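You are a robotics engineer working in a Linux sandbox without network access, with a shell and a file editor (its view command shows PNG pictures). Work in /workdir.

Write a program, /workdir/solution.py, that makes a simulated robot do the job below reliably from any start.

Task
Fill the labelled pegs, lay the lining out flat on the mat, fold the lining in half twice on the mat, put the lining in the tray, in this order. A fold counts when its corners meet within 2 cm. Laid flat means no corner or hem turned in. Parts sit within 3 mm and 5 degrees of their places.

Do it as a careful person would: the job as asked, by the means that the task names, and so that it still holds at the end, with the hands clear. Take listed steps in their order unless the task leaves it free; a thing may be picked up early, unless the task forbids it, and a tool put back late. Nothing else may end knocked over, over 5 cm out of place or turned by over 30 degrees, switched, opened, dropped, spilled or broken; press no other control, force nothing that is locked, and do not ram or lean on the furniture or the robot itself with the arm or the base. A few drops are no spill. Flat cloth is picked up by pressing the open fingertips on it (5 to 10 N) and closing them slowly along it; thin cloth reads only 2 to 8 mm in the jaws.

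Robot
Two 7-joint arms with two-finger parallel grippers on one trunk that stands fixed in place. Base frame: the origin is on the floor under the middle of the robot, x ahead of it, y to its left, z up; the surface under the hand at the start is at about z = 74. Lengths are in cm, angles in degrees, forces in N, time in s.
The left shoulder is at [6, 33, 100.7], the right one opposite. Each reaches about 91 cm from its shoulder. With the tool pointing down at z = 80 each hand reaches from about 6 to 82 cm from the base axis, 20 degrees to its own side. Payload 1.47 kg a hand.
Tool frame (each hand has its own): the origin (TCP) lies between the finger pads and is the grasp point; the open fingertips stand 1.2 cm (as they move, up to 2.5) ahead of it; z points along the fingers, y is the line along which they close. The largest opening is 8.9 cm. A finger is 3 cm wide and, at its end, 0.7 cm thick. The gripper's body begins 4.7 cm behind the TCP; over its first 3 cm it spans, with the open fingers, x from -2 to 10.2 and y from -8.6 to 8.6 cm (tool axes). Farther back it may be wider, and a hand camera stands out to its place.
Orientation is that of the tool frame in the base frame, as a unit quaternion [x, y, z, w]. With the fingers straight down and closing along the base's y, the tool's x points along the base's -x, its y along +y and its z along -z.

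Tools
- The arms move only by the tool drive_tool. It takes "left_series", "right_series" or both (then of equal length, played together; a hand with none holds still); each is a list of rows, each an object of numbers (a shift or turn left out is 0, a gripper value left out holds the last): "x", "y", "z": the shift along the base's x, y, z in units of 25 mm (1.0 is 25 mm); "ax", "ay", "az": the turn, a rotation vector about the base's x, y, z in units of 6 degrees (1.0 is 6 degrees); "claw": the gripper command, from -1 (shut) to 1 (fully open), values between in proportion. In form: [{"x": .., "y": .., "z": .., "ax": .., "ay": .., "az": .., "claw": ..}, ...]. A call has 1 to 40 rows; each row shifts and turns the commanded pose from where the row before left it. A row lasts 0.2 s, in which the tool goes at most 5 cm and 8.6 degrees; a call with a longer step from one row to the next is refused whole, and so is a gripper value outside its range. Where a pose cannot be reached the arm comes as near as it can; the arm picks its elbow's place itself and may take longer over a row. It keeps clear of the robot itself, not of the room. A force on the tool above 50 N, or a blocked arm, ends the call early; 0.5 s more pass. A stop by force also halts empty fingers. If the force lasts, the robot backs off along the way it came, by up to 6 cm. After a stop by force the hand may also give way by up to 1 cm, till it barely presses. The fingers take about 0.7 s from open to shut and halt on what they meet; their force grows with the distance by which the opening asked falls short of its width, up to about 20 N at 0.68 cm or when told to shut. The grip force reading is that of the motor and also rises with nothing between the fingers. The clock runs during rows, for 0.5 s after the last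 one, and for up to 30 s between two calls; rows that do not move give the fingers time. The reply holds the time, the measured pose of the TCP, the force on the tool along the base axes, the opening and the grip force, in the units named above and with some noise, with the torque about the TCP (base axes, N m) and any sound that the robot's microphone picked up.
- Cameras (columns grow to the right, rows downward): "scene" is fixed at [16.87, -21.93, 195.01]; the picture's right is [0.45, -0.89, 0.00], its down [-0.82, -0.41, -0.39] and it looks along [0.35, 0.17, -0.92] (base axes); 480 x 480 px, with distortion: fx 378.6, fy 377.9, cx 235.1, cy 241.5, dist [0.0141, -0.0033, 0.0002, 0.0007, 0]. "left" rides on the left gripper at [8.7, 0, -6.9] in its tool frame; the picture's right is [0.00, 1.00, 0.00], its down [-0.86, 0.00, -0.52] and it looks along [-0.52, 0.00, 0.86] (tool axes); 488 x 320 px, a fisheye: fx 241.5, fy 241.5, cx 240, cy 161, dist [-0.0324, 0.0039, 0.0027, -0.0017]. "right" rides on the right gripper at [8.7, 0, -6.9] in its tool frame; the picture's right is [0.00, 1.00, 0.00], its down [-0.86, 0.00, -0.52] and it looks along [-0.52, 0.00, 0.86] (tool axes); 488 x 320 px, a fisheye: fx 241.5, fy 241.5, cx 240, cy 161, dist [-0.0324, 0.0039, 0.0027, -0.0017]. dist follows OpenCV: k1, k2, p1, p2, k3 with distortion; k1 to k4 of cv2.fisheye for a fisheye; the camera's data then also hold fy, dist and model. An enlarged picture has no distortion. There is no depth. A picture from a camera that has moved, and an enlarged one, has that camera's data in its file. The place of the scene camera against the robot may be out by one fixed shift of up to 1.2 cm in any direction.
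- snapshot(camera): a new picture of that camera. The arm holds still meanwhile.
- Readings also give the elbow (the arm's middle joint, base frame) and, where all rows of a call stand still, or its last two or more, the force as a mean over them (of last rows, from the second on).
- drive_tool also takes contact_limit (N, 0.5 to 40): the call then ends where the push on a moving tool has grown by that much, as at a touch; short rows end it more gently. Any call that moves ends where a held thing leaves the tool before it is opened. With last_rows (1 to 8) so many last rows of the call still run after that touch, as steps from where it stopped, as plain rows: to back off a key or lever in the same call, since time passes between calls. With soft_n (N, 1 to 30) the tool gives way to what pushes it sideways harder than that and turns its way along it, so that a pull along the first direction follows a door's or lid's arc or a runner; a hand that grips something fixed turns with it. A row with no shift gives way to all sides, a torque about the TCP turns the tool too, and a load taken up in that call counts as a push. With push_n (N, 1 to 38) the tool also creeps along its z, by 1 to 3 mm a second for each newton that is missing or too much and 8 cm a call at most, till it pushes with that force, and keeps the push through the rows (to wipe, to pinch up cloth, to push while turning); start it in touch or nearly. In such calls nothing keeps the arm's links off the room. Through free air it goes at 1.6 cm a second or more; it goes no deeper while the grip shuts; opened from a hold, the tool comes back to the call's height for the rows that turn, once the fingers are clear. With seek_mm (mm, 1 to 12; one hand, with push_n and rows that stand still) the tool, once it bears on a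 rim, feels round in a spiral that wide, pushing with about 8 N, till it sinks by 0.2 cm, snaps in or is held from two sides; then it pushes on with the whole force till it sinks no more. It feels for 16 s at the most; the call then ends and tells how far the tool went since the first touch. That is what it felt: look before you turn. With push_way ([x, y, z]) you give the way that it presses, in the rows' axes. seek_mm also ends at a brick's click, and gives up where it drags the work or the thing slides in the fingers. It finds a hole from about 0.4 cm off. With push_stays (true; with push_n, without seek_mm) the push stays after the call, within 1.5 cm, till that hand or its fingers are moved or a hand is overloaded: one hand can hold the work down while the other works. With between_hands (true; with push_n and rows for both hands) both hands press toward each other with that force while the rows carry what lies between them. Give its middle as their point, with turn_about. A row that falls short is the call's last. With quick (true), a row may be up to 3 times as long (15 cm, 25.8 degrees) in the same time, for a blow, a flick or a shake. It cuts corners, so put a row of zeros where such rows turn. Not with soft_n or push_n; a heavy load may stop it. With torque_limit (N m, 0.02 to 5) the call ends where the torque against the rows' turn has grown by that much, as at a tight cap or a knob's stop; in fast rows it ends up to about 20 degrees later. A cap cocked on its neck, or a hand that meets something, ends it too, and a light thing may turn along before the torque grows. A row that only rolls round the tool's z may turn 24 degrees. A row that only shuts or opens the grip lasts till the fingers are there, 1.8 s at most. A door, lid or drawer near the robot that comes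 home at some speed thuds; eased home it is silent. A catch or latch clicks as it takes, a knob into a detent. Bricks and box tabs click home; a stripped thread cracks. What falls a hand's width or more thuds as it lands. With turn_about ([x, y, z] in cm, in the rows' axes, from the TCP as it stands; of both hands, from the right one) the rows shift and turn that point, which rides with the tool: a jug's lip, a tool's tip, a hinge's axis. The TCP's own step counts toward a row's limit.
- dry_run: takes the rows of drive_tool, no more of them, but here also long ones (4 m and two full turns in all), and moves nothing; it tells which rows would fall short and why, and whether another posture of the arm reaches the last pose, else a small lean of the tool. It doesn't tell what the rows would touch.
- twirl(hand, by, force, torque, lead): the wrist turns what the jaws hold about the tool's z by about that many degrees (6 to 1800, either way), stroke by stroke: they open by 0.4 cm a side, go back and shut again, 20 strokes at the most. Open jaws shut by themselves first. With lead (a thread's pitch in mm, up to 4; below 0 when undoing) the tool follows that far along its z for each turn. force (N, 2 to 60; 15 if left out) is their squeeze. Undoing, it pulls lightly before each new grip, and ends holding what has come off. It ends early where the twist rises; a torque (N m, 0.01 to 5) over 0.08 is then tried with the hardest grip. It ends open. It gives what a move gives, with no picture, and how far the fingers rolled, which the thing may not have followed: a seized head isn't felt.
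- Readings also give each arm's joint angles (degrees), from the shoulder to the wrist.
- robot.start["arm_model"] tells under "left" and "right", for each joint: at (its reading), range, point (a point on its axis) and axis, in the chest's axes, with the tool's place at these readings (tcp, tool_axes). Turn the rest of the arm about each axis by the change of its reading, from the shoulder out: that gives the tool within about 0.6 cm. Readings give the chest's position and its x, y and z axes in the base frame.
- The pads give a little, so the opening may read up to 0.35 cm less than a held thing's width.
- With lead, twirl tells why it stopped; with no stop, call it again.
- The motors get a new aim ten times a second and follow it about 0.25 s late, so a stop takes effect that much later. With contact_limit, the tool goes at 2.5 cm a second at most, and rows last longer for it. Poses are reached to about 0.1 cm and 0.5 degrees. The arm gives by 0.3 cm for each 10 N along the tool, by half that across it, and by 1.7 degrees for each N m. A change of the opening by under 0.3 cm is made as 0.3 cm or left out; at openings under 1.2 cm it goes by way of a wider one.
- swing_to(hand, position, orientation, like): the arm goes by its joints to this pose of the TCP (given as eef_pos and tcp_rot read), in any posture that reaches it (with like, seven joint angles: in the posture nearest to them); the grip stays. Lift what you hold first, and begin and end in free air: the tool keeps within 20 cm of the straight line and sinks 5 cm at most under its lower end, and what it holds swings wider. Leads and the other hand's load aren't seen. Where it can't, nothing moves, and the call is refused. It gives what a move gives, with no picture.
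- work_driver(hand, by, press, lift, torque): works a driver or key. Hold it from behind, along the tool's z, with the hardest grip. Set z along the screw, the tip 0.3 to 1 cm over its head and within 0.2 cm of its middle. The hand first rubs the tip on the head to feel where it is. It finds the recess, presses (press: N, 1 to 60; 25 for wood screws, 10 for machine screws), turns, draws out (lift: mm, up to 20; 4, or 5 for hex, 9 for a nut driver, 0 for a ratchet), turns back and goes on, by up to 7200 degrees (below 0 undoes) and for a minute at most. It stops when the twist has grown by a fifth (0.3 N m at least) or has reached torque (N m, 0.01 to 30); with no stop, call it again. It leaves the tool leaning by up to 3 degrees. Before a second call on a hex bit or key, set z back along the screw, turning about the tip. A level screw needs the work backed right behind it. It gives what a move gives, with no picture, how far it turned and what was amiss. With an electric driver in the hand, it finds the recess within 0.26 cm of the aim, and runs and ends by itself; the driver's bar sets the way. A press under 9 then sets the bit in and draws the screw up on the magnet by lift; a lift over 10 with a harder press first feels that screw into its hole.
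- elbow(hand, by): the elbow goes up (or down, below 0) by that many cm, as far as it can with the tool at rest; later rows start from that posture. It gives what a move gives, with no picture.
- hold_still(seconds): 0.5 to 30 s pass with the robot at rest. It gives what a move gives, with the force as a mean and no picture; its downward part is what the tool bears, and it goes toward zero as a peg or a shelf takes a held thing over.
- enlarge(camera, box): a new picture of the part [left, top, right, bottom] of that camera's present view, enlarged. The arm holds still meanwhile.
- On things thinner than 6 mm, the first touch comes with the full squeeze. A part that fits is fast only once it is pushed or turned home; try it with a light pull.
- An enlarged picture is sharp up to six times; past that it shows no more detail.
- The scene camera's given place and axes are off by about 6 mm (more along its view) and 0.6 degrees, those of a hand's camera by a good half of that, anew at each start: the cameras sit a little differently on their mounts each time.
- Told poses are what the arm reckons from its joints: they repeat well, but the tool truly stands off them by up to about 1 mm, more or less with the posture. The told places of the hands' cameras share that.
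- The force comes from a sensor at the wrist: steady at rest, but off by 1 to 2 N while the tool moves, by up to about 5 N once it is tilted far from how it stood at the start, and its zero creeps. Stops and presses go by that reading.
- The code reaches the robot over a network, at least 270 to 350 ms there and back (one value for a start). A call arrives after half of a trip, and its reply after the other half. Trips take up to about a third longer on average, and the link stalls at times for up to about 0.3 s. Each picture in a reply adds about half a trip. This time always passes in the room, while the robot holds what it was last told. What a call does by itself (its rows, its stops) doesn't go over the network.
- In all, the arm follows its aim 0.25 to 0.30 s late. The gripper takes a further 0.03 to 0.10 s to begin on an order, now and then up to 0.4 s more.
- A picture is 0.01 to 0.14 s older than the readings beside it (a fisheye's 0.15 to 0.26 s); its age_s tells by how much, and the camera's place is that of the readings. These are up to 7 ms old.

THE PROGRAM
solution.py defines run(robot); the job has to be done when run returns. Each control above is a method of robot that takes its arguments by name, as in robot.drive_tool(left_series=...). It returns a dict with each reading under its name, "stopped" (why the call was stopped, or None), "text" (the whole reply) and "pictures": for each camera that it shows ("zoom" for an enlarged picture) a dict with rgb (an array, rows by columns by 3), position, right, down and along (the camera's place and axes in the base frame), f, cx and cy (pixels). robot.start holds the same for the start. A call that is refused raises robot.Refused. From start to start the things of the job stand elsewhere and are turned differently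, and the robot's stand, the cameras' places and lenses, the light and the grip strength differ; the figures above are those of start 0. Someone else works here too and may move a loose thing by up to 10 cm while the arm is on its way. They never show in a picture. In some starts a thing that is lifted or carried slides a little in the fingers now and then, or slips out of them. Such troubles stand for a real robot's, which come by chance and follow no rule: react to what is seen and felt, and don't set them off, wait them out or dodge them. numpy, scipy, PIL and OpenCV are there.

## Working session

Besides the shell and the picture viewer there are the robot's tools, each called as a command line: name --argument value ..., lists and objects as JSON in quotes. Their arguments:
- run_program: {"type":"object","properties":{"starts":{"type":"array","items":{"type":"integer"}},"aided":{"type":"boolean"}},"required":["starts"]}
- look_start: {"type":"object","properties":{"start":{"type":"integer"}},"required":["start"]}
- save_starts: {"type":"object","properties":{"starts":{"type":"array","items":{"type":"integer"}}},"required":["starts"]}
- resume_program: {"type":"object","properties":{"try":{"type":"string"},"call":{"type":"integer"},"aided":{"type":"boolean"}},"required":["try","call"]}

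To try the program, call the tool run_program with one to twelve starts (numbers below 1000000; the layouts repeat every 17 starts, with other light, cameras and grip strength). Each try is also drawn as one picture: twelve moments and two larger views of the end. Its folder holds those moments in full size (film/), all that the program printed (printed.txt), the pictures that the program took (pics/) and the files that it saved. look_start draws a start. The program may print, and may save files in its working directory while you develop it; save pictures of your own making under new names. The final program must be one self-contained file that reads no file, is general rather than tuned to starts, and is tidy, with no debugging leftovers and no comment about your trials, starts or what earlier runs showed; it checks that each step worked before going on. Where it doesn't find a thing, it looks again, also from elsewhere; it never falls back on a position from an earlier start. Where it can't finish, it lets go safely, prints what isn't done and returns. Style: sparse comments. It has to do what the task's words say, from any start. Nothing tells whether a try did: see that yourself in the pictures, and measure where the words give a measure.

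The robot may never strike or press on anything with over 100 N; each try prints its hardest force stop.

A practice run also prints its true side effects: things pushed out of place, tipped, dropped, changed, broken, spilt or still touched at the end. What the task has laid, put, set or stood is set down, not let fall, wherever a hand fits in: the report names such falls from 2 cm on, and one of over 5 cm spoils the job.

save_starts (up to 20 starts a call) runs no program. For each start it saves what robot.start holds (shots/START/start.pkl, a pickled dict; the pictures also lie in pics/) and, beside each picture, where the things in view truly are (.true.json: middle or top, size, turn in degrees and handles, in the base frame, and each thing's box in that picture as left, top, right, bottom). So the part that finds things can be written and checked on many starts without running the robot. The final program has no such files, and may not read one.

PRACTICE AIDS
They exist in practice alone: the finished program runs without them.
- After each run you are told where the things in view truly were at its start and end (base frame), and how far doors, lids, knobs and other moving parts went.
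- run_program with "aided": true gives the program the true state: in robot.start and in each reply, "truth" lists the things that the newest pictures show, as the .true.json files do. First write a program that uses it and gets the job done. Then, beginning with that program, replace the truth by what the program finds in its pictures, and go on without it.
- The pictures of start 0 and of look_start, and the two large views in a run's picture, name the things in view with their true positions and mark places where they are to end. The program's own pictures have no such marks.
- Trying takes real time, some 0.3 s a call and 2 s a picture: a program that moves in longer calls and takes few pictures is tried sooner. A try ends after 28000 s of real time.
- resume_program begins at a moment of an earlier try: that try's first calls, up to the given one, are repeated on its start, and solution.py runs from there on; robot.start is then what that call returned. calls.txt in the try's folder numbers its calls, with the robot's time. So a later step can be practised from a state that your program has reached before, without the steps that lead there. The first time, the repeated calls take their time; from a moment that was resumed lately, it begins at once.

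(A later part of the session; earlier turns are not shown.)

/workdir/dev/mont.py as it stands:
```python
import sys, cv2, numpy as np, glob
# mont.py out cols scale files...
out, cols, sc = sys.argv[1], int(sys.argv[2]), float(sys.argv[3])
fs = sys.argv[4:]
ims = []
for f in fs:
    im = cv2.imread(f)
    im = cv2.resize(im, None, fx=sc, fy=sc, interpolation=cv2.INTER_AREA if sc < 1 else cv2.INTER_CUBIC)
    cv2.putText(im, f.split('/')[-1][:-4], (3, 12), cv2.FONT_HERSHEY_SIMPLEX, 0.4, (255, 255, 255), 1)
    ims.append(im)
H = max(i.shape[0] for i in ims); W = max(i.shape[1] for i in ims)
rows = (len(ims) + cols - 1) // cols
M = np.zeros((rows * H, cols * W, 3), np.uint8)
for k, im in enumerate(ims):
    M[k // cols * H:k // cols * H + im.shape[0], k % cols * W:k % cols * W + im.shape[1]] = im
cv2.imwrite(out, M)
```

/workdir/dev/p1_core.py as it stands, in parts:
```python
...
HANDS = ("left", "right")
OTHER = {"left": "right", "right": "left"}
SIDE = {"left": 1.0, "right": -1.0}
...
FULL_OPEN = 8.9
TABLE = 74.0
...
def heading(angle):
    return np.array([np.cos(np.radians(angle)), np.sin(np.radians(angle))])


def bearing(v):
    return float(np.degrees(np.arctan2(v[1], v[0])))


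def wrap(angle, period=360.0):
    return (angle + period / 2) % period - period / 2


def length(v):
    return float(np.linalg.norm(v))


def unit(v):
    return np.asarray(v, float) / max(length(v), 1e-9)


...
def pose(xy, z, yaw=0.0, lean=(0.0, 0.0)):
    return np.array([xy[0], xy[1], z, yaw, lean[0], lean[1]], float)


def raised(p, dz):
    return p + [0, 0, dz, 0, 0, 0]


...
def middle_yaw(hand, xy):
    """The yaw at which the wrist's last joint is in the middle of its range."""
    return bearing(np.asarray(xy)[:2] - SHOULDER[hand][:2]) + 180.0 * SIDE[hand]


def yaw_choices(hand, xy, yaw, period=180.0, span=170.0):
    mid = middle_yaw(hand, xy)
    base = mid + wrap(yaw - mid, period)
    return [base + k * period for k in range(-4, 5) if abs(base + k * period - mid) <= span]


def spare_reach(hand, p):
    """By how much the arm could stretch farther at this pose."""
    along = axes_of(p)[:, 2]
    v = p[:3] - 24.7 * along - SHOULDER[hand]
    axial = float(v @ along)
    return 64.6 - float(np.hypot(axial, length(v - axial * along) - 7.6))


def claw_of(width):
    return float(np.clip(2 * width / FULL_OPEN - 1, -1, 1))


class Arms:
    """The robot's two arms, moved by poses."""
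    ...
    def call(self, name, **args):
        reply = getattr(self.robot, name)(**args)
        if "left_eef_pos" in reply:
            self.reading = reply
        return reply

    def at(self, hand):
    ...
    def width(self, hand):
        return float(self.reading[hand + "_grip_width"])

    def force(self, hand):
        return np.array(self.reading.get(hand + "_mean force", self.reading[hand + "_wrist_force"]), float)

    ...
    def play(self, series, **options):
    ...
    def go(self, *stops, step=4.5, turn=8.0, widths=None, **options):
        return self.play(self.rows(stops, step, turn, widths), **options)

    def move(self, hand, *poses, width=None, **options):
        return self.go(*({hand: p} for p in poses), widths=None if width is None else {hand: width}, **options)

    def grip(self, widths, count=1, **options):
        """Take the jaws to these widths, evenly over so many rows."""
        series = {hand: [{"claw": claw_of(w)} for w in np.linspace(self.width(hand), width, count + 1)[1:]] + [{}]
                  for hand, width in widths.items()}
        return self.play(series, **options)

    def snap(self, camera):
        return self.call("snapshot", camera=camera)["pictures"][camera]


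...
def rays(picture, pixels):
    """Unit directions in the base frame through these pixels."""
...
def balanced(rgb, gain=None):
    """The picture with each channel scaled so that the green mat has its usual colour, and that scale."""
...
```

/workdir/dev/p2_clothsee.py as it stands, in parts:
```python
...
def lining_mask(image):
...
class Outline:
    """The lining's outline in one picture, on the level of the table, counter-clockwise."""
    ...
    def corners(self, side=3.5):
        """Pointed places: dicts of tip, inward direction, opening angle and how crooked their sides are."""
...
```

run_program --starts '[3,7,8,4]' --aided true

```text
start 3: the program ran to its end; ended at 44 s after 15 calls; force stops 0; side effects: bundle lining is still touched; picture: runs/008_start3/film.png
truly, at the start (base frame, cm): spool of red thread middle [31.9, 15.8, 77.3], turned -26.0 degrees; roll of teal binding middle [30.7, 33.3, 75.8], turned 163.0 degrees; roll of black webbing middle [32.5, 22.4, 76.0], turned -97.0 degrees; lining middle [49.7, 19.2, 76.0], its own corners [[46.0, 21.7, 74.1], [41.8, 11.9, 75.5], [58.5, 20.6, 74.1], [52.6, 33.5, 74.1]], 28% lying open; mat top [54.5, -8.0, 74.0], turned -90.0 degrees; tray top [37.7, -42.0, 74.5], turned -90.0 degrees; trimmings board middle [30.6, 25.6, 74.4], turned -102.0 degrees; leaflet middle [77.5, -13.3, 87.3], turned -72.0 degrees; tray middle [41.5, -42.0, 76.5], turned -90.0 degrees
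truly, at the end (base frame, cm): spool of red thread middle [31.9, 15.8, 77.3], turned -26.0 degrees; roll of teal binding middle [30.7, 33.3, 75.8], turned 163.0 degrees; roll of black webbing middle [32.5, 22.4, 76.0], turned -97.0 degrees; lining middle [47.0, 18.3, 79.5], its own corners [[31.0, 18.5, 77.1], [51.2, -3.4, 78.8], [42.8, 19.2, 74.1], [44.2, 35.9, 92.6]], 50% lying open; mat top [54.5, -8.0, 74.0], turned -90.0 degrees; tray top [37.7, -42.0, 74.5], turned -90.0 degrees; trimmings board middle [30.6, 25.6, 74.4], turned -102.0 degrees; leaflet middle [77.5, -13.3, 87.3], turned -72.0 degrees; tray middle [41.5, -42.0, 76.5], turned -90.0 degrees
{'tip': array([52.4, 33.5]), 'inward': array([ 0.1, -1. ]), 'sides': (array([-0.6, -0.8]), array([ 0.8, -0.6])), 'angle': 92.90104557111664, 'crooked': 0.0309903287525045, 'blunt': 0.28645537210710326, 'index': np.int64(274)}
[pinched] t15.4 r24 l[ 52.9  31.   76.8 186.7] F[ 0.2 -1.3  7. ] w0.24/22.1 [[46.0,21.7,74.1],[41.8,12.0,75.4],[58.5,21.4,74.1],[53.0,32.3,74.1]] 0.29
23.2]
left joints allow a turn about the tool's z of: [220.0, -150.0]
right joints allow a turn about the tool's z of: [360.0, -60.0]
chest p
[hang] t19.9 r38 l[ 43.9  -8.  123.6 186.2] F[ 0.5  0.  -0.2] w0.24/21.9 r[ 30.  -40.  100.1 -19.8] F[0.  0.4 0.5] w8.89/0.0 [[33.6,-17.2,95.3],[50.8,-20.8,75.9],[43.6,-13.8,88.3],[45.1,-8.5,120.1]] 0.15
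length 51.33311450726403
[trailed] t25.1 r54 l[ 44.   35.   95.9 186.8] F[ 0.2  0.2 -0.4] w0.24/21.3 r[ 30.  -40.  100.1 -19.8] F[0.3 0.1 0.7] w8.89/0.1 [[31.1,18.4,77.2],[50.9,-4.9,74.1],[42.9,19.2,74.1],[44.2,35.9,92.5]] 0.5
{'tip': array([50.9, -5.2]), 'inward': array([0.1, 1. ]), 'sides': array([[ 0.7,  0.7],
       [-0.6,  0.8]]), 'angle': np.float64(85.64), 'crooked': np.float64(0.04), 'blunt': np.float64(0.49), 'index': np.int64(187)}
[pinched] t42.3 r105 r[51.2 -2.7 76.7 -4.5] F[-0.1  0.4  6.7] w0.29/6.6 [[31.1,18.4,77.1],[51.4,-3.4,74.0],[42.8,19.2,74.1],[44.2,35.9,92.6]] 0.49
[lifted] t43.8 r114 l[ 43.9  35.   95.9 186.8] F[ 0.1 -0.2 -0.3] w0.24/21.3 r[51.1 -2.9 82.2 -4.5] F[0.2 0.  0.1] w0.29/6.2 [[31.0,18.5,77.1],[51.2,-3.5,78.8],[42.8,19.2,74.1],[44.2,35.9,92.6]] 0.5

start 7: the program ran to its end; ended at 37 s after 15 calls; force stops 0; side effects: bundle lining is still touched; picture: runs/008_start7/film.png
truly, at the start (base frame, cm): spool of red thread middle [30.4, 17.8, 77.3], turned -140.0 degrees; roll of teal binding middle [32.0, 33.5, 75.8], turned 10.0 degrees; roll of black webbing middle [29.0, 25.2, 76.0], turned -87.0 degrees; lining middle [58.3, 17.6, 76.2], its own corners [[54.8, 20.4, 74.1], [49.1, 11.4, 75.3], [68.8, 13.7, 74.1], [61.6, 31.1, 74.1]], 26% lying open; mat top [54.5, -8.0, 74.0], turned -90.0 degrees; tray top [37.7, -42.0, 74.5], turned -90.0 degrees; leaflet middle [69.2, -9.2, 87.3], turned -90.0 degrees; trimmings board middle [29.0, 25.6, 74.4], turned -87.0 degrees; tray middle [41.5, -42.0, 76.5], turned -90.0 degrees
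truly, at the end (base frame, cm): spool of red thread middle [30.4, 17.8, 77.3], turned -140.0 degrees; roll of teal binding middle [32.0, 33.5, 75.8], turned 10.0 degrees; roll of black webbing middle [29.0, 25.2, 76.0], turned -87.0 degrees; lining middle [45.7, 19.7, 79.5], its own corners [[35.5, 31.2, 74.4], [47.9, -2.3, 78.8], [46.3, 21.0, 74.1], [44.6, 34.9, 93.5]], 37% lying open; mat top [54.5, -8.0, 74.0], turned -90.0 degrees; tray top [37.7, -42.0, 74.5], turned -90.0 degrees; leaflet middle [69.2, -9.2, 87.3], turned -90.0 degrees; trimmings board middle [29.0, 25.6, 74.4], turned -87.0 degrees; tray middle [41.5, -42.0, 76.5], turned -90.0 degrees
{'tip': array([60.8, 31.3]), 'inward': array([ 0.1, -1. ]), 'sides': (array([-0.7, -0.7]), array([ 0.8, -0.6])), 'angle': 92.92310014477872, 'crooked': 0.030838792119659904, 'blunt': 0.34905604241037136, 'index': np.int64(292)}
[pinched] t14.2 r23 l[ 61.2  28.6  76.7 183.4] F[-0.4 -1.5  6.8] w0.23/27.5 [[54.6,20.3,74.1],[49.0,11.5,75.2],[68.9,13.7,74.1],[61.8,28.6,74.3]] 0.27
.21]
left joints allow a turn about the tool's z of: [220.0, -150.0]
right joints allow a turn about the tool's z of: [360.0, -60.0]
chest p
[hang] t18.7 r40 l[ 43.9  -7.8 123.6 183.9] F[ 0.9 -0.2 -0.3] w0.23/27.3 r[ 30.  -40.  100.  -19.9] F[ 0.  -0.5  0.3] w8.89/0.1 [[37.9,-16.3,95.7],[46.3,-18.5,76.4],[51.9,-12.6,88.1],[45.1,-8.6,121.5]] 0.12
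length 49.52609236434046
[trailed] t23.9 r55 l[ 43.9  35.   95.8 183. ] F[ 0.  -0.1 -0.2] w0.23/27.8 r[ 30.  -40.  100.  -19.9] F[-0.1 -0.3  0.3] w8.89/0.0 [[35.1,31.0,74.3],[47.6,-3.7,74.1],[46.5,21.0,74.1],[44.6,35.0,93.4]] 0.35
{'tip': array([47.5, -4. ]), 'inward': array([0.1, 1. ]), 'sides': array([[ 0.7,  0.7],
       [-0.5,  0.9]]), 'angle': np.float64(74.77), 'crooked': np.float64(0.07), 'blunt': np.float64(0.73), 'index': np.int64(189)}
[pinched] t34.6 r80 r[47.9 -1.5 76.6 -8.5] F[-0.1  0.   6.5] w0.23/27.7 [[35.2,31.2,74.4],[48.0,-2.1,74.0],[46.4,21.1,74.1],[44.6,34.9,93.5]] 0.36
[lifted] t36.1 r86 l[ 43.9  34.9  95.9 183. ] F[ 0.  -0.2 -0.2] w0.23/28.1 r[47.8 -1.8 82.2 -8.5] F[-0.4  0.3 -0.1] w0.23/27.7 [[35.5,31.2,74.4],[47.9,-2.3,78.8],[46.3,21.0,74.1],[44.6,34.9,93.5]] 0.37

start 8: the program ran to its end; ended at 40 s after 15 calls; force stops 0; side effects: bundle lining is still touched; picture: runs/008_start8/film.png
truly, at the start (base frame, cm): spool of red thread middle [29.0, 15.7, 77.3], turned -22.0 degrees; roll of teal binding middle [33.2, 33.9, 75.8], turned -131.0 degrees; roll of black webbing middle [28.1, 24.0, 76.0], turned -95.0 degrees; lining middle [53.4, 21.0, 75.9], its own corners [[50.8, 27.0, 74.1], [45.5, 14.3, 75.6], [64.7, 20.9, 74.1], [58.5, 33.0, 74.1]], 26% lying open; mat top [54.5, -8.0, 74.0], turned -90.0 degrees; tray top [37.7, -42.0, 74.5], turned -90.0 degrees; leaflet middle [70.5, -6.9, 87.3], turned -89.0 degrees; trimmings board middle [30.0, 25.5, 74.4], turned -90.0 degrees; tray middle [41.5, -42.0, 76.5], turned -90.0 degrees
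truly, at the end (base frame, cm): spool of red thread middle [29.0, 15.7, 77.3], turned -22.0 degrees; roll of teal binding middle [33.2, 33.9, 75.8], turned -131.0 degrees; roll of black webbing middle [28.1, 24.0, 76.0], turned -95.0 degrees; lining middle [44.3, 19.4, 78.5], its own corners [[44.9, 7.6, 77.7], [44.5, 34.2, 94.6], [42.0, 15.9, 74.9], [46.5, 3.7, 79.4]], 42% lying open; mat top [54.5, -8.0, 74.0], turned -90.0 degrees; trimmings board middle [30.0, 25.5, 74.4], turned -90.0 degrees; leaflet middle [70.5, -6.9, 87.3], turned -89.0 degrees
{'tip': array([45.2, 14.6]), 'inward': array([0.8, 0.5]), 'sides': (array([ 1. , -0.1]), array([0.3, 1. ])), 'angle': 78.4504913783662, 'crooked': 0.11910703959217556, 'blunt': 0.3280774987756882, 'index': np.int64(31)}
[pinched] t13.2 r26 l[ 47.5  15.9  77.2 122.5] F[1.2 1.3 6.8] w1.04/20.2 [[49.7,26.7,74.1],[47.7,14.9,76.2],[64.4,20.6,74.1],[57.9,32.2,74.1]] 0.25
0.29]
left joints allow a turn about the tool's z of: [160.0, -210.0]
right joints allow a turn about the tool's z of: [360.0, -60.0
[hang] t17.0 r40 l[ 43.9  -7.9 123.6 122.6] F[ 0.6  0.3 -0.9] w1.0/19.4 r[ 30.  -40.  100.  -19.9] F[ 0.   0.5 -0.5] w8.88/0.1 [[45.2,-15.5,85.1],[44.8,-9.0,123.2],[42.8,-12.0,93.2],[45.0,-3.4,74.1]] 0.17
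length 43.77320975194432
[trailed] t22.1 r52 l[ 44.   34.9  95.  122.4] F[ 0.3 -0.2 -0.4] w1.0/19.3 r[ 30.  -40.  100.  -19.8] F[ 0.  -0.1 -0.5] w8.88/0.1 [[44.7,8.7,74.2],[44.6,34.1,94.5],[41.7,18.0,74.2],[46.6,3.8,74.1]] 0.45
{'tip': array([44.4,  0.8]), 'inward': array([0.2, 1. ]), 'sides': array([[ 1. ,  0.2],
       [-0.8,  0.6]]), 'angle': np.float64(132.97), 'crooked': np.float64(0.05), 'blunt': np.float64(0.23), 'index': np.int64(117)}
[pinched] t38.0 r96 r[ 44.9   3.2  76.6 -10.4] F[ 0.4 -0.8  6.7] w0.36/4.7 [[44.9,8.1,74.2],[44.5,34.2,94.6],[41.9,17.1,74.2],[46.7,3.7,74.1]] 0.43
[lifted] t39.5 r102 l[ 43.9  35.   95.  122.4] F[ 0.2  0.  -0.9] w1.0/20.5 r[ 44.9   3.1  82.2 -10.4] F[ 0.8 -0.4 -0.4] w0.28/3.9 [[44.9,7.6,77.7],[44.5,34.2,94.6],[42.0,15.9,74.9],[46.6,3.7,79.4]] 0.42

start 4: the program ran to its end; ended at 47 s after 15 calls; force stops 0; side effects: bundle lining is still touched; picture: runs/008_start4/film.png
truly, at the start (base frame, cm): spool of red thread middle [26.7, 31.0, 77.3], turned 154.0 degrees; roll of teal binding middle [32.2, 24.8, 75.8], turned 177.0 degrees; roll of black webbing middle [35.0, 35.3, 75.8], turned -101.0 degrees; lining middle [48.8, 28.2, 76.0], its own corners [[46.3, 34.2, 74.1], [39.2, 22.3, 75.5], [59.5, 27.4, 74.1], [50.2, 40.6, 74.1]], 27% lying open; mat top [54.5, 2.0, 74.0], turned -90.0 degrees; tray top [37.7, -32.0, 74.5], turned -90.0 degrees; trimmings board middle [30.0, 35.5, 74.4], turned -90.0 degrees; tray middle [41.5, -32.0, 76.5], turned -90.0 degrees; leaflet middle [75.9, -5.5, 87.3], turned -78.0 degrees
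truly, at the end (base frame, cm): spool of red thread middle [26.7, 31.0, 77.3], turned 154.0 degrees; roll of teal binding middle [32.2, 24.8, 75.8], turned 177.0 degrees; roll of black webbing middle [35.0, 35.3, 75.8], turned -101.0 degrees; lining middle [42.8, 21.2, 78.9], its own corners [[49.4, 13.0, 74.1], [42.9, 36.6, 95.8], [42.3, 18.4, 74.6], [38.8, 2.5, 79.7]], 35% lying open; mat top [54.5, 2.0, 74.0], turned -90.0 degrees; tray top [37.7, -32.0, 74.5], turned -90.0 degrees; trimmings board middle [30.0, 35.5, 74.4], turned -90.0 degrees; tray middle [41.5, -32.0, 76.5], turned -90.0 degrees; leaflet middle [75.9, -5.5, 87.3], turned -78.0 degrees
{'tip': array([38.8, 22.3]), 'inward': array([0.8, 0.6]), 'sides': (array([ 1. , -0.1]), array([0.3, 0.9])), 'angle': 75.20385197662337, 'crooked': 0.08353846923627442, 'blunt': 0.21029092288010381, 'index': np.int64(390)}
[pinched] t18.3 r39 l[ 41.1  23.7  77.  123.7] F[1.4 1.  6.7] w0.61/5.2 [[45.9,34.2,74.1],[40.0,25.1,76.8],[58.6,26.8,74.1],[50.1,40.4,74.1]] 0.27
18.7]
left joints allow a turn about the tool's z of: [160.0, -180.0]
right joints allow a turn about the tool's z of: [360.0, -60.0]
chest p
[hang] t22.4 r52 l[ 43.7  -8.  123.6 123.7] F[ 0.5  0.6 -1.4] w0.29/28.3 r[ 30.  -40.  100.  -19.9] F[-0.1 -0.2  0.3] w8.9/0.1 [[47.5,-10.1,88.0],[42.8,-6.6,122.7],[41.3,-15.2,95.0],[39.9,-11.3,75.0]] 0.13
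length 46.0011197634513
[trailed] t27.7 r68 l[ 44.   35.1  96.  123.7] F[-0.1  0.1  0.2] w0.29/28.0 r[ 30.  -40.  100.  -19.9] F[-0.1 -0.3 -0.1] w8.9/0.0 [[49.5,13.0,74.1],[42.9,36.6,95.8],[42.4,20.3,74.2],[39.0,1.2,74.1]] 0.36
{'tip': array([38.6,  0.1]), 'inward': array([-0.1,  1. ]), 'sides': array([[ 0.6,  0.8],
       [-0.8,  0.6]]), 'angle': np.float64(89.2), 'crooked': np.float64(0.03), 'blunt': np.float64(0.37), 'index': np.int64(49)}
[pinched] t44.5 r106 r[38.3  2.6 76.6  8.4] F[-1.4  0.2  6.8] w0.19/22.1 [[49.5,13.0,74.1],[42.9,36.6,95.8],[42.3,19.6,74.3],[38.9,2.7,74.1]] 0.35
[lifted] t46.0 r111 l[ 44.   35.   96.  123.7] F[ 0.1 -0.1 -0.1] w0.29/28.0 r[38.2  2.4 82.2  8. ] F[-0.4 -0.1 -0.1] w0.19/22.3 [[49.4,13.0,74.1],[42.9,36.6,95.8],[42.3,18.4,74.6],[38.8,2.4,79.7]] 0.35
```

```bash
ls /workdir/runs
```

```text
002_start0
003_start0
004_start0
005_start0
006_start0
007_start0
008_start3
008_start4
008_start7
008_start8
```

```bash
cd /workdir; ls runs/008_start3/pics/*.png | xargs -n1 basename | tr '\n' ' '; f=""; for s in 3 7 8 4; do f="$f $(ls runs/008_start$s/pics/*.png | tail -3)"; done; python3 dev/mont.py tmp/a.png 3 0.9 $f
```

```text
000_left.png 000_right.png 000_scene.png 002_left.png 009_right.png 013_right.png 020_right.png 
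```

View /workdir/tmp/a.png

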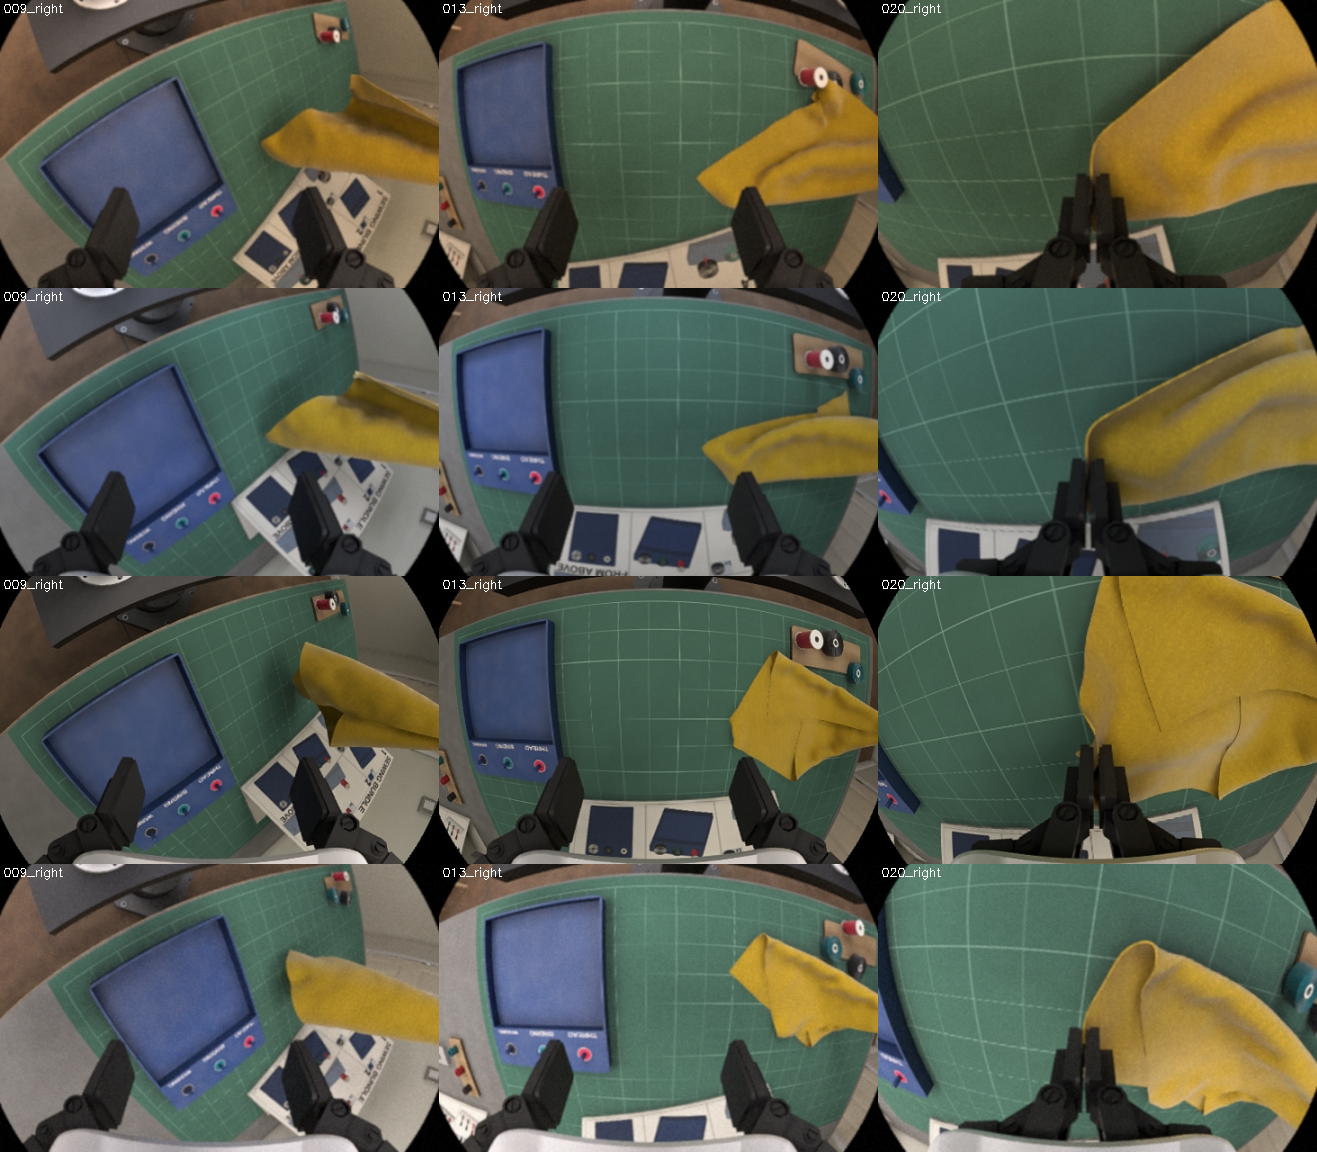

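```bash
cd /workdir/dev; cat > dbg.py <<'EOF'


import time as _t, pickle as _pk, builtins as _b
np.set_printoptions(precision=1, suppress=True, linewidth=170)
_T0 = _t.time()
def log(*a):
    with open('log.txt', 'a') as f: _b.print(*a, file=f)
def lin(a):
    return [t for t in a.reading.get('truth', []) if t['name'] == 'lining']
def rep(a, tag='', hands=HANDS):
    o = a.reading
    s = ' '.join(f"{h[0]}{a.at(h)[:4]} F{a.force(h)} w{a.width(h)}/{o[h+'_finger_force']}" for h in hands)
    l = lin(a)
    log(f"[{tag}] t{o['time_s']} r{_t.time()-_T0:.0f} {s}", *( [str(l[0]['own_corners']).replace(' ',''), l[0]['lies_open']] if l else []))
_call = Arms.call
def _logged(self, name, **args):
    r = _call(self, name, **args)
    for line in r.get('text', '').split('\n'):
        if any(k in line for k in ('out of reach', 'sound', 'heard', 'microphone', 'stopped')) and 'as much as was asked' not in line:
            log('   !!', r.get('time_s'), line[:260])
    return r
Arms.call = _logged
def short(c): return {k: np.round(v, 2).tolist() for k, v in c.items() if k not in ('sides', 'index')}
EOF
cat > e3.py <<'EOF'

OFF = {}
def pinch(a, hand, c, inset=2.3, width=3.0, push=7.0, count=6, final=None):
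    xy = c['tip'] + inset * c['inward']
    b = bearing(c['inward'])
    ch = yaw_choices(hand, xy, b + 90)
    if final is None: final = b
    yaw = min(ch, key=lambda y: abs(y + wrap(final - b) - SIDE[hand] * 50))
    OFF[hand] = wrap(yaw - b)
    top = pose(xy, max(84, min(a.at(hand)[2], 88)), yaw)
    a.move(hand, top, pose(xy, 77.4, yaw), width=width)
    a.move(hand, pose(xy, 75.0, yaw), step=0.5, contact_limit=3)
    a.play({hand: [{}] + [{"claw": claw_of(w)} for w in np.linspace(width, 0, count + 1)[1:]] + [{}]}, push_n=push)
    rep(a, 'pinched', [hand])

def facing(a, hand, xy, way):
    return min(yaw_choices(hand, xy, way + OFF[hand], 360, 178) or [a.at(hand)[3]], key=lambda y: abs(y - a.at(hand)[3]))

def view(a, hand, xy, z=108):
    yaw = middle_yaw(hand, xy) - SIDE[hand] * 165
    yaw = max(yaw, 0) if hand == 'left' else min(yaw, 0)
    a.move(hand, pose(xy, z, yaw, -16 * heading(yaw)), width=FULL_OPEN)
    return Outline(a.snap(hand))

def hang_trail(a, hand):
    s = SIDE[hand]; o = OTHER[hand]
    p = a.at(hand)
    yaw = facing(a, hand, [44, s * 15], -90 * s)
    a.go({hand: raised(p, 25), o: pose([30, -s * 40], 100, -s * 20, [0, s * 35])},
         {hand: pose([44, s * 5], 127, yaw, [15, -s * 10])}, {hand: pose([44, -s * 8], 127, yaw, [20, -s * 25])}, widths={o: FULL_OPEN}, step=3.5)
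    a.call('hold_still', seconds=1)
    rep(a, 'hang')
    pic = a.snap(o)
    m = lining_mask(balanced(pic['rgb'])[0])
    v, u = np.nonzero(m)
    d = rays(pic, np.c_[u, v]); top = a.at(hand)[:3]
    n = unit((top - pic['position'])[:2])
    t = ((top - pic['position'])[:2] @ n) / (d[:, :2] @ n)
    low = np.percentile(pic['position'][2] + t * d[:, 2], 0.1)
    L = top[2] - 2.3 - low
    log('length', L)
    z0 = min(127, TABLE + L + 2.3 + 4)
    drop = min(29, z0 - 82)
    a.go({hand: pose([44, -s * 8], z0, yaw, [20, -s * 25])},
         {hand: pose([44, s * (-8 + drop / 0.68)], z0 - drop, yaw)}, step=3)
    rep(a, 'trailed')
    return L

def pair(a, mid, gap, z, spread):
    out = {}
    for h in HANDS:
        xy = np.array(mid) + [0, SIDE[h] * gap / 2]
        out[h] = pose(xy, z, facing(a, h, xy, -SIDE[h] * 90 + SIDE[h] * spread))
    return out

def stretch(a, mid, z, spread):
    gap = length(a.at('left')[:3] - a.at('right')[:3]) - 2
    a.go({h: raised(a.at(h), 4) for h in HANDS}, pair(a, mid, gap, z, spread), step=3)
    rep(a, 'up')
    a.go(pair(a, mid, 52, z, spread), step=0.5, contact_limit=4)
    rep(a, 'taut')
    return length(a.at('left')[:3] - a.at('right')[:3])

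def run(robot):
    a = Arms(robot)
    a.go({'left': pose([46, 28], 105, 10, [-16, 0]), 'right': pose([35, -35], 102, -10)})
    edge = [t for t in robot.start['truth'] if t['name'] == 'mat'][0]['top'][1] - 21.5
    o = Outline(a.snap('left'))
    cs = [c for c in o.corners() if spare_reach('left', pose(c['tip'], 77)) > 3 and c['tip'][0] < 64]
    c = min(cs, key=lambda c: abs(c['angle'] - 90) + 200 * c['crooked'])
    log(short(c))
    pinch(a, 'left', c, 2.5, 4.0, final=-90)
    hand = 'left'
    for k in range(4):
        L = hang_trail(a, hand)
        free = OTHER[hand]
        o = view(a, free, [42, -SIDE[hand] * 12], 100)
        h = a.at(hand)[:2]
        c = max(o.corners(), key=lambda c: (h - c['tip'])[1] * SIDE[hand])
        log(short(c))
        pinch(a, free, c, final=SIDE[hand] * 90)
        if L > 43 or k >= 1:
            break
        a.grip({hand: 5})
        hand = free
    yc = edge + 7 + 23
    gap = stretch(a, [28, yc], 105, 0) - 0.5
    log('gap', gap)
    a.snap('scene')
    a.go(pair(a, [54, yc], gap, 79, 0), step=2.5)
    a.grip({'left': 4})
    a.move('left', raised(a.at('left'), 8))
    o = view(a, 'left', [40, yc + 5], 100)
    rep(a, 'diag')
    A = a.at('right')[:2]
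    for c in o.corners(): log(short(c), length(c['tip'] - A))
    c = min(o.corners(), key=lambda c: abs(length(c['tip'] - A) - 38) + 0.2 * abs(c['angle'] - 90))
    pinch(a, 'left', c, final=-45)
    yc = edge + 21
    gap = stretch(a, [58, yc], 110, 45) - 0.5
    log('gap', gap)
    a.call('hold_still', seconds=1)
    a.snap('scene')
    a.go(pair(a, [40, yc], gap, 90, 45), pair(a, [27, yc], gap, 78, 45), pair(a, [25.5, yc], gap, 76.9, 45), step=2)
    rep(a, 'laid')
    a.grip({'left': 3, 'right': 3}, 3)
    a.go({h: raised(a.at(h), 6) for h in HANDS})
    a.move('left', pose([35, 35], 100, 20))
    o = view(a, 'right', [42, yc], 112)
    rep(a, 'flat')
    log(o.area)
    for c in o.corners(): log(short(c))
    print(open('log.txt').read()[-600:])
EOF
cat p1_core.py p2_clothsee.py dbg.py e3.py > ../solution.py
```

```text
(no output)
```

run_program --starts '[3,7,8,4,5,15]' --aided true

```text
start 3: the program ran to its end; ended at 108 s after 36 calls; force stops 1, the hardest at 50 N; side effects: none; picture: runs/009_start3/film.png
truly, at the start (base frame, cm): spool of red thread middle [31.9, 15.8, 77.3], turned -26.0 degrees; roll of teal binding middle [30.7, 33.3, 75.8], turned 163.0 degrees; roll of black webbing middle [32.5, 22.4, 76.0], turned -97.0 degrees; lining middle [49.7, 19.2, 76.0], its own corners [[46.0, 21.7, 74.1], [41.8, 11.9, 75.5], [58.5, 20.6, 74.1], [52.6, 33.5, 74.1]], 28% lying open; mat top [54.5, -8.0, 74.0], turned -90.0 degrees; tray top [37.7, -42.0, 74.5], turned -90.0 degrees; trimmings board middle [30.6, 25.6, 74.4], turned -102.0 degrees; leaflet middle [77.5, -13.3, 87.3], turned -72.0 degrees; tray middle [41.5, -42.0, 76.5], turned -90.0 degrees
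truly, at the end (base frame, cm): spool of red thread middle [31.9, 15.7, 77.3], turned -26.0 degrees; roll of teal binding middle [30.7, 33.3, 75.8], turned 163.0 degrees; roll of black webbing middle [32.5, 22.4, 76.0], turned -97.0 degrees; lining middle [47.3, -28.6, 76.2], its own corners [[37.0, -21.9, 74.1], [27.5, -34.9, 74.6], [57.4, -34.2, 75.6], [61.5, -12.7, 74.1]], 48% lying open; mat top [54.5, -8.0, 74.0], turned -90.0 degrees; tray top [37.7, -42.0, 74.5], turned -90.0 degrees; trimmings board middle [30.6, 25.5, 74.4], turned -102.0 degrees
l[ 35.   35.  100.   20.4] F[ 0.2  0.  -0.1] w2.99/0.3 r[ 42.1  -8.6 112.   -0.2] F[ 0.1 -0.3 -0.2] w8.89/0.1 [[37.0,-21.9,74.1],[27.5,-34.9,74.6],[57.4,-34.2,75.6],[61.5,-12.7,74.1]] 0.48
670.3945911073824
{'tip': [27.36, -34.67], 'inward': [0.96, 0.27], 'angle': 114.0, 'crooked': 0.14, 'blunt': 0.41}
{'tip': [29.95, -37.08], 'inward': [0.39, 0.92], 'angle': 136.52, 'crooked': 0.08, 'blunt': 0.15}
{'tip': [61.78, -12.31], 'inward': [-0.34, -0.94], 'angle': 100.22, 'crooked': 0.03, 'blunt': 0.27}
{'tip': [36.66, -22.5], 'inward': [0.66, -0.75], 'angle': 113.34, 'crooked': 0.13, 'blunt': 0.53}

start 7: the program ran to its end; ended at 101 s after 35 calls; force stops 1, the hardest at 54 N; side effects: none; picture: runs/009_start7/film.png
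truly, at the start (base frame, cm): spool of red thread middle [30.4, 17.8, 77.3], turned -140.0 degrees; roll of teal binding middle [32.0, 33.5, 75.8], turned 10.0 degrees; roll of black webbing middle [29.0, 25.2, 76.0], turned -87.0 degrees; lining middle [58.3, 17.6, 76.2], its own corners [[54.8, 20.4, 74.1], [49.1, 11.4, 75.3], [68.8, 13.7, 74.1], [61.6, 31.1, 74.1]], 26% lying open; mat top [54.5, -8.0, 74.0], turned -90.0 degrees; tray top [37.7, -42.0, 74.5], turned -90.0 degrees; leaflet middle [69.2, -9.2, 87.3], turned -90.0 degrees; trimmings board middle [29.0, 25.6, 74.4], turned -87.0 degrees; tray middle [41.5, -42.0, 76.5], turned -90.0 degrees
truly, at the end (base frame, cm): spool of red thread middle [30.4, 17.8, 77.3], turned -140.0 degrees; roll of teal binding middle [32.0, 33.5, 75.8], turned 10.0 degrees; roll of black webbing middle [29.0, 25.2, 76.0], turned -87.0 degrees; lining middle [32.6, -3.9, 74.6], its own corners [[49.0, -2.6, 74.1], [25.5, -26.2, 74.1], [45.0, -5.1, 74.9], [32.0, 9.4, 74.1]], 48% lying open; mat top [54.5, -8.0, 74.0], turned -90.0 degrees; tray top [37.6, -42.0, 74.5], turned -90.0 degrees; trimmings board middle [29.0, 25.6, 74.4], turned -87.0 degrees; leaflet middle [69.2, -9.2, 87.3], turned -90.0 degrees
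.  -0.2] w8.89/0.1 [[49.0,-2.6,74.1],[25.5,-26.2,74.1],[45.0,-5.1,74.9],[32.0,9.4,74.1]] 0.48
639.4107613872393
{'tip': [22.23, -25.6], 'inward': [0.87, 0.49], 'angle': 90.25, 'crooked': 0.12, 'blunt': 0.41}
{'tip': [26.19, -26.53], 'inward': [-0.25, 0.97], 'angle': 127.92, 'crooked': 0.14, 'blunt': 0.57}
{'tip': [49.58, -3.15], 'inward': [-1.0, -0.09], 'angle': 118.38, 'crooked': 0.06, 'blunt': 0.2}
{'tip': [38.42, 13.04], 'inward': [-0.48, -0.88], 'angle': 118.92, 'crooked': 0.06, 'blunt': 0.19}
{'tip': [24.24, 11.66], 'inward': [0.82, -0.57], 'angle': 73.42, 'crooked': 0.05, 'blunt': 0.69}

start 8: the program ran to its end; ended at 122 s after 45 calls; force stops 1, the hardest at 63 N; side effects: bundle thread on the floor; picture: runs/009_start8/film.png
truly, at the start (base frame, cm): spool of red thread middle [29.0, 15.7, 77.3], turned -22.0 degrees; roll of teal binding middle [33.2, 33.9, 75.8], turned -131.0 degrees; roll of black webbing middle [28.1, 24.0, 76.0], turned -95.0 degrees; lining middle [53.4, 21.0, 75.9], its own corners [[50.8, 27.0, 74.1], [45.5, 14.3, 75.6], [64.7, 20.9, 74.1], [58.5, 33.0, 74.1]], 26% lying open; mat top [54.5, -8.0, 74.0], turned -90.0 degrees; tray top [37.7, -42.0, 74.5], turned -90.0 degrees; leaflet middle [70.5, -6.9, 87.3], turned -89.0 degrees; trimmings board middle [30.0, 25.5, 74.4], turned -90.0 degrees; tray middle [41.5, -42.0, 76.5], turned -90.0 degrees
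truly, at the end (base frame, cm): roll of teal binding middle [33.2, 33.9, 75.8], turned -132.0 degrees; roll of black webbing middle [28.1, 24.0, 76.0], turned -95.0 degrees; lining middle [39.5, 15.7, 75.7], its own corners [[37.0, 10.1, 74.1], [49.6, 11.5, 74.1], [52.7, 24.5, 74.6], [33.1, 17.9, 74.9]], 34% lying open; mat top [54.5, -8.0, 74.0], turned -90.0 degrees; tray top [37.7, -42.0, 74.5], turned -90.0 degrees; trimmings board middle [30.0, 25.5, 74.4], turned -90.0 degrees; leaflet middle [70.5, -6.9, 87.3], turned -89.0 degrees
': 0.21, 'blunt': 0.45}
{'tip': [53.68, 5.89], 'inward': [-0.5, 0.87], 'angle': 71.1, 'crooked': 0.06, 'blunt': 0.81}
{'tip': [53.63, 20.6], 'inward': [1.0, 0.06], 'angle': 172.38, 'crooked': 0.15, 'blunt': 4.35}
{'tip': [52.97, 24.59], 'inward': [-0.74, -0.67], 'angle': 88.0, 'crooked': 0.11, 'blunt': 0.35}
{'tip': [31.01, 24.21], 'inward': [0.2, -0.98], 'angle': 174.14, 'crooked': 0.17, 'blunt': 1.33}
{'tip': [25.4, 22.17], 'inward': [0.78, -0.63], 'angle': 91.34, 'crooked': 0.07, 'blunt': 0.62}
{'tip': [24.23, 16.55], 'inward': [1.0, -0.06], 'angle': 151.07, 'crooked': 0.13, 'blunt': 1.05}

start 4: the program ran to its end; ended at 139 s after 46 calls; force stops 0; side effects: bundle thread on the floor; picture: runs/009_start4/film.png
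truly, at the start (base frame, cm): spool of red thread middle [26.7, 31.0, 77.3], turned 154.0 degrees; roll of teal binding middle [32.2, 24.8, 75.8], turned 177.0 degrees; roll of black webbing middle [35.0, 35.3, 75.8], turned -101.0 degrees; lining middle [48.8, 28.2, 76.0], its own corners [[46.3, 34.2, 74.1], [39.2, 22.3, 75.5], [59.5, 27.4, 74.1], [50.2, 40.6, 74.1]], 27% lying open; mat top [54.5, 2.0, 74.0], turned -90.0 degrees; tray top [37.7, -32.0, 74.5], turned -90.0 degrees; trimmings board middle [30.0, 35.5, 74.4], turned -90.0 degrees; tray middle [41.5, -32.0, 76.5], turned -90.0 degrees; leaflet middle [75.9, -5.5, 87.3], turned -78.0 degrees
truly, at the end (base frame, cm): spool of red thread middle [21.0, 15.7, 1.7], turned -178.0 degrees; roll of teal binding middle [32.2, 24.7, 75.8], turned 177.0 degrees; roll of black webbing middle [34.9, 35.3, 75.8], turned -101.0 degrees; lining middle [45.0, 27.0, 75.8], its own corners [[43.7, 27.7, 74.1], [54.7, 27.6, 79.5], [30.3, 26.6, 76.5], [49.5, 29.8, 74.8]], 22% lying open; mat top [54.5, 2.0, 74.0], turned -90.0 degrees; tray top [37.4, -31.8, 74.5], turned -90.0 degrees; trimmings board middle [30.0, 35.5, 74.4], turned -90.0 degrees
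'blunt': 0.31}
{'tip': [54.5, 21.09], 'inward': [-0.82, 0.57], 'angle': 146.21, 'crooked': 0.08, 'blunt': 0.32}
{'tip': [54.72, 32.34], 'inward': [-0.46, -0.89], 'angle': 133.97, 'crooked': 0.07, 'blunt': 0.27}
{'tip': [48.31, 32.73], 'inward': [0.14, -0.99], 'angle': 160.18, 'crooked': 0.09, 'blunt': 0.49}
{'tip': [38.94, 31.6], 'inward': [0.17, 0.98], 'angle': 179.36, 'crooked': 0.17, 'blunt': 43.82}
{'tip': [35.45, 32.19], 'inward': [0.18, 0.98], 'angle': 168.68, 'crooked': 0.19, 'blunt': 2.64}
{'tip': [33.09, 32.5], 'inward': [0.13, -0.99], 'angle': 135.72, 'crooked': 0.16, 'blunt': 0.23}

start 5: the program ran to its end; ended at 127 s after 45 calls; force stops 0; side effects: none; picture: runs/009_start5/film.png
truly, at the start (base frame, cm): spool of red thread middle [33.0, 14.8, 77.3], turned -70.0 degrees; roll of teal binding middle [26.0, 13.3, 75.6], turned -110.0 degrees; roll of black webbing middle [27.3, 29.9, 76.0], turned -117.0 degrees; lining middle [52.3, 17.8, 76.0], its own corners [[47.2, 23.8, 74.1], [44.7, 9.4, 75.7], [61.7, 19.9, 74.1], [51.0, 29.6, 74.1]], 26% lying open; mat top [54.5, -8.0, 74.0], turned -90.0 degrees; tray top [37.7, -42.0, 74.5], turned -90.0 degrees; trimmings board middle [30.0, 25.5, 74.4], turned -90.0 degrees; leaflet middle [73.4, -17.4, 87.3], turned -74.0 degrees; tray middle [41.5, -42.0, 76.5], turned -90.0 degrees
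truly, at the end (base frame, cm): spool of red thread middle [33.0, 14.8, 77.3], turned -70.0 degrees; roll of teal binding middle [26.0, 13.3, 75.6], turned -110.0 degrees; roll of black webbing middle [27.3, 29.9, 76.0], turned -117.0 degrees; lining middle [45.1, -24.2, 75.7], its own corners [[47.4, -13.6, 74.1], [27.5, -25.2, 74.2], [53.7, -27.8, 79.4], [49.5, -22.1, 74.1]], 34% lying open; mat top [54.5, -8.0, 74.0], turned -90.0 degrees; tray top [37.7, -42.0, 74.5], turned -90.0 degrees; trimmings board middle [30.0, 25.5, 74.4], turned -90.0 degrees; leaflet middle [73.4, -17.4, 87.3], turned -74.0 degrees
l[ 34.9  35.  100.   19.7] F[-0.2  0.4  0.8] w2.99/0.1 r[ 42.   -8.6 112.    0.1] F[-0.7  0.7 -0.8] w8.88/0.1 [[47.4,-13.6,74.1],[27.5,-25.2,74.2],[53.7,-27.8,79.4],[49.5,-22.1,74.1]] 0.34
473.3971060316253
{'tip': [28.83, -27.33], 'inward': [0.08, 1.0], 'angle': 161.36, 'crooked': 0.29, 'blunt': 1.12}
{'tip': [56.45, -18.57], 'inward': [-0.72, -0.69], 'angle': 119.5, 'crooked': 0.19, 'blunt': 0.49}
{'tip': [49.58, -10.79], 'inward': [-0.32, -0.95], 'angle': 102.98, 'crooked': 0.03, 'blunt': 0.3}
{'tip': [24.01, -23.32], 'inward': [0.97, -0.26], 'angle': 80.62, 'crooked': 0.16, 'blunt': 0.76}

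start 15: the program ran to its end; ended at 86 s after 35 calls; force stops 1, the hardest at 74 N; side effects: none; picture: runs/009_start15/film.png
truly, at the start (base frame, cm): spool of red thread middle [31.8, 16.5, 77.3], turned 153.0 degrees; roll of teal binding middle [29.7, 35.9, 75.7], turned -109.0 degrees; roll of black webbing middle [29.2, 23.2, 76.0], turned -95.0 degrees; lining middle [48.3, 18.8, 75.9], its own corners [[44.6, 21.3, 74.1], [40.0, 11.5, 75.3], [57.7, 19.6, 74.1], [51.0, 32.7, 74.1]], 29% lying open; mat top [54.5, -8.0, 74.0], turned -90.0 degrees; tray top [37.7, -42.0, 74.5], turned -90.0 degrees; leaflet middle [70.0, -8.8, 87.3], turned -84.0 degrees; trimmings board middle [29.2, 23.6, 74.4], turned -95.0 degrees; tray middle [41.5, -42.0, 76.5], turned -90.0 degrees
truly, at the end (base frame, cm): spool of red thread middle [35.8, 16.0, 75.7], turned 84.0 degrees; roll of teal binding middle [29.7, 35.9, 75.7], turned -109.0 degrees; roll of black webbing middle [29.2, 23.1, 76.0], turned -95.0 degrees; lining middle [47.1, -28.1, 75.9], its own corners [[33.9, -30.1, 76.9], [28.1, -34.7, 74.6], [57.4, -42.9, 76.6], [55.4, -7.0, 74.1]], 48% lying open; mat top [54.5, -8.0, 74.0], turned -90.0 degrees; tray top [37.7, -42.0, 74.5], turned -90.0 degrees; trimmings board middle [29.2, 23.5, 74.4], turned -95.0 degrees; leaflet middle [70.0, -8.8, 87.3], turned -84.0 degrees
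.  0.1] w8.89/0.0 [[33.9,-30.1,76.9],[28.1,-34.7,74.6],[57.4,-42.9,76.6],[55.4,-7.0,74.1]] 0.48
648.213814329164
{'tip': [27.92, -37.21], 'inward': [0.5, 0.87], 'angle': 108.65, 'crooked': 0.21, 'blunt': 0.3}
{'tip': [34.34, -37.29], 'inward': [-0.03, 1.0], 'angle': 160.03, 'crooked': 0.24, 'blunt': 0.29}
{'tip': [38.41, -38.33], 'inward': [0.36, 0.93], 'angle': 154.71, 'crooked': 0.27, 'blunt': 1.35}
{'tip': [55.09, -7.58], 'inward': [-0.03, -1.0], 'angle': 99.11, 'crooked': 0.03, 'blunt': 0.21}
{'tip': [27.39, -33.38], 'inward': [0.83, -0.56], 'angle': 78.28, 'crooked': 0.21, 'blunt': 0.97}
```

```bash
cd /workdir; ls runs/009_start3; f=""; for s in 3 7 8 4 5 15; do f="$f $(ls runs/009_start$s/pics/*.png | grep -v scene | tail -2)"; done; python3 dev/mont.py tmp/a.png 4 0.75 $f
```

```text
calls.txt
film
film.png
log.txt
pics
printed.txt
solution.py
```

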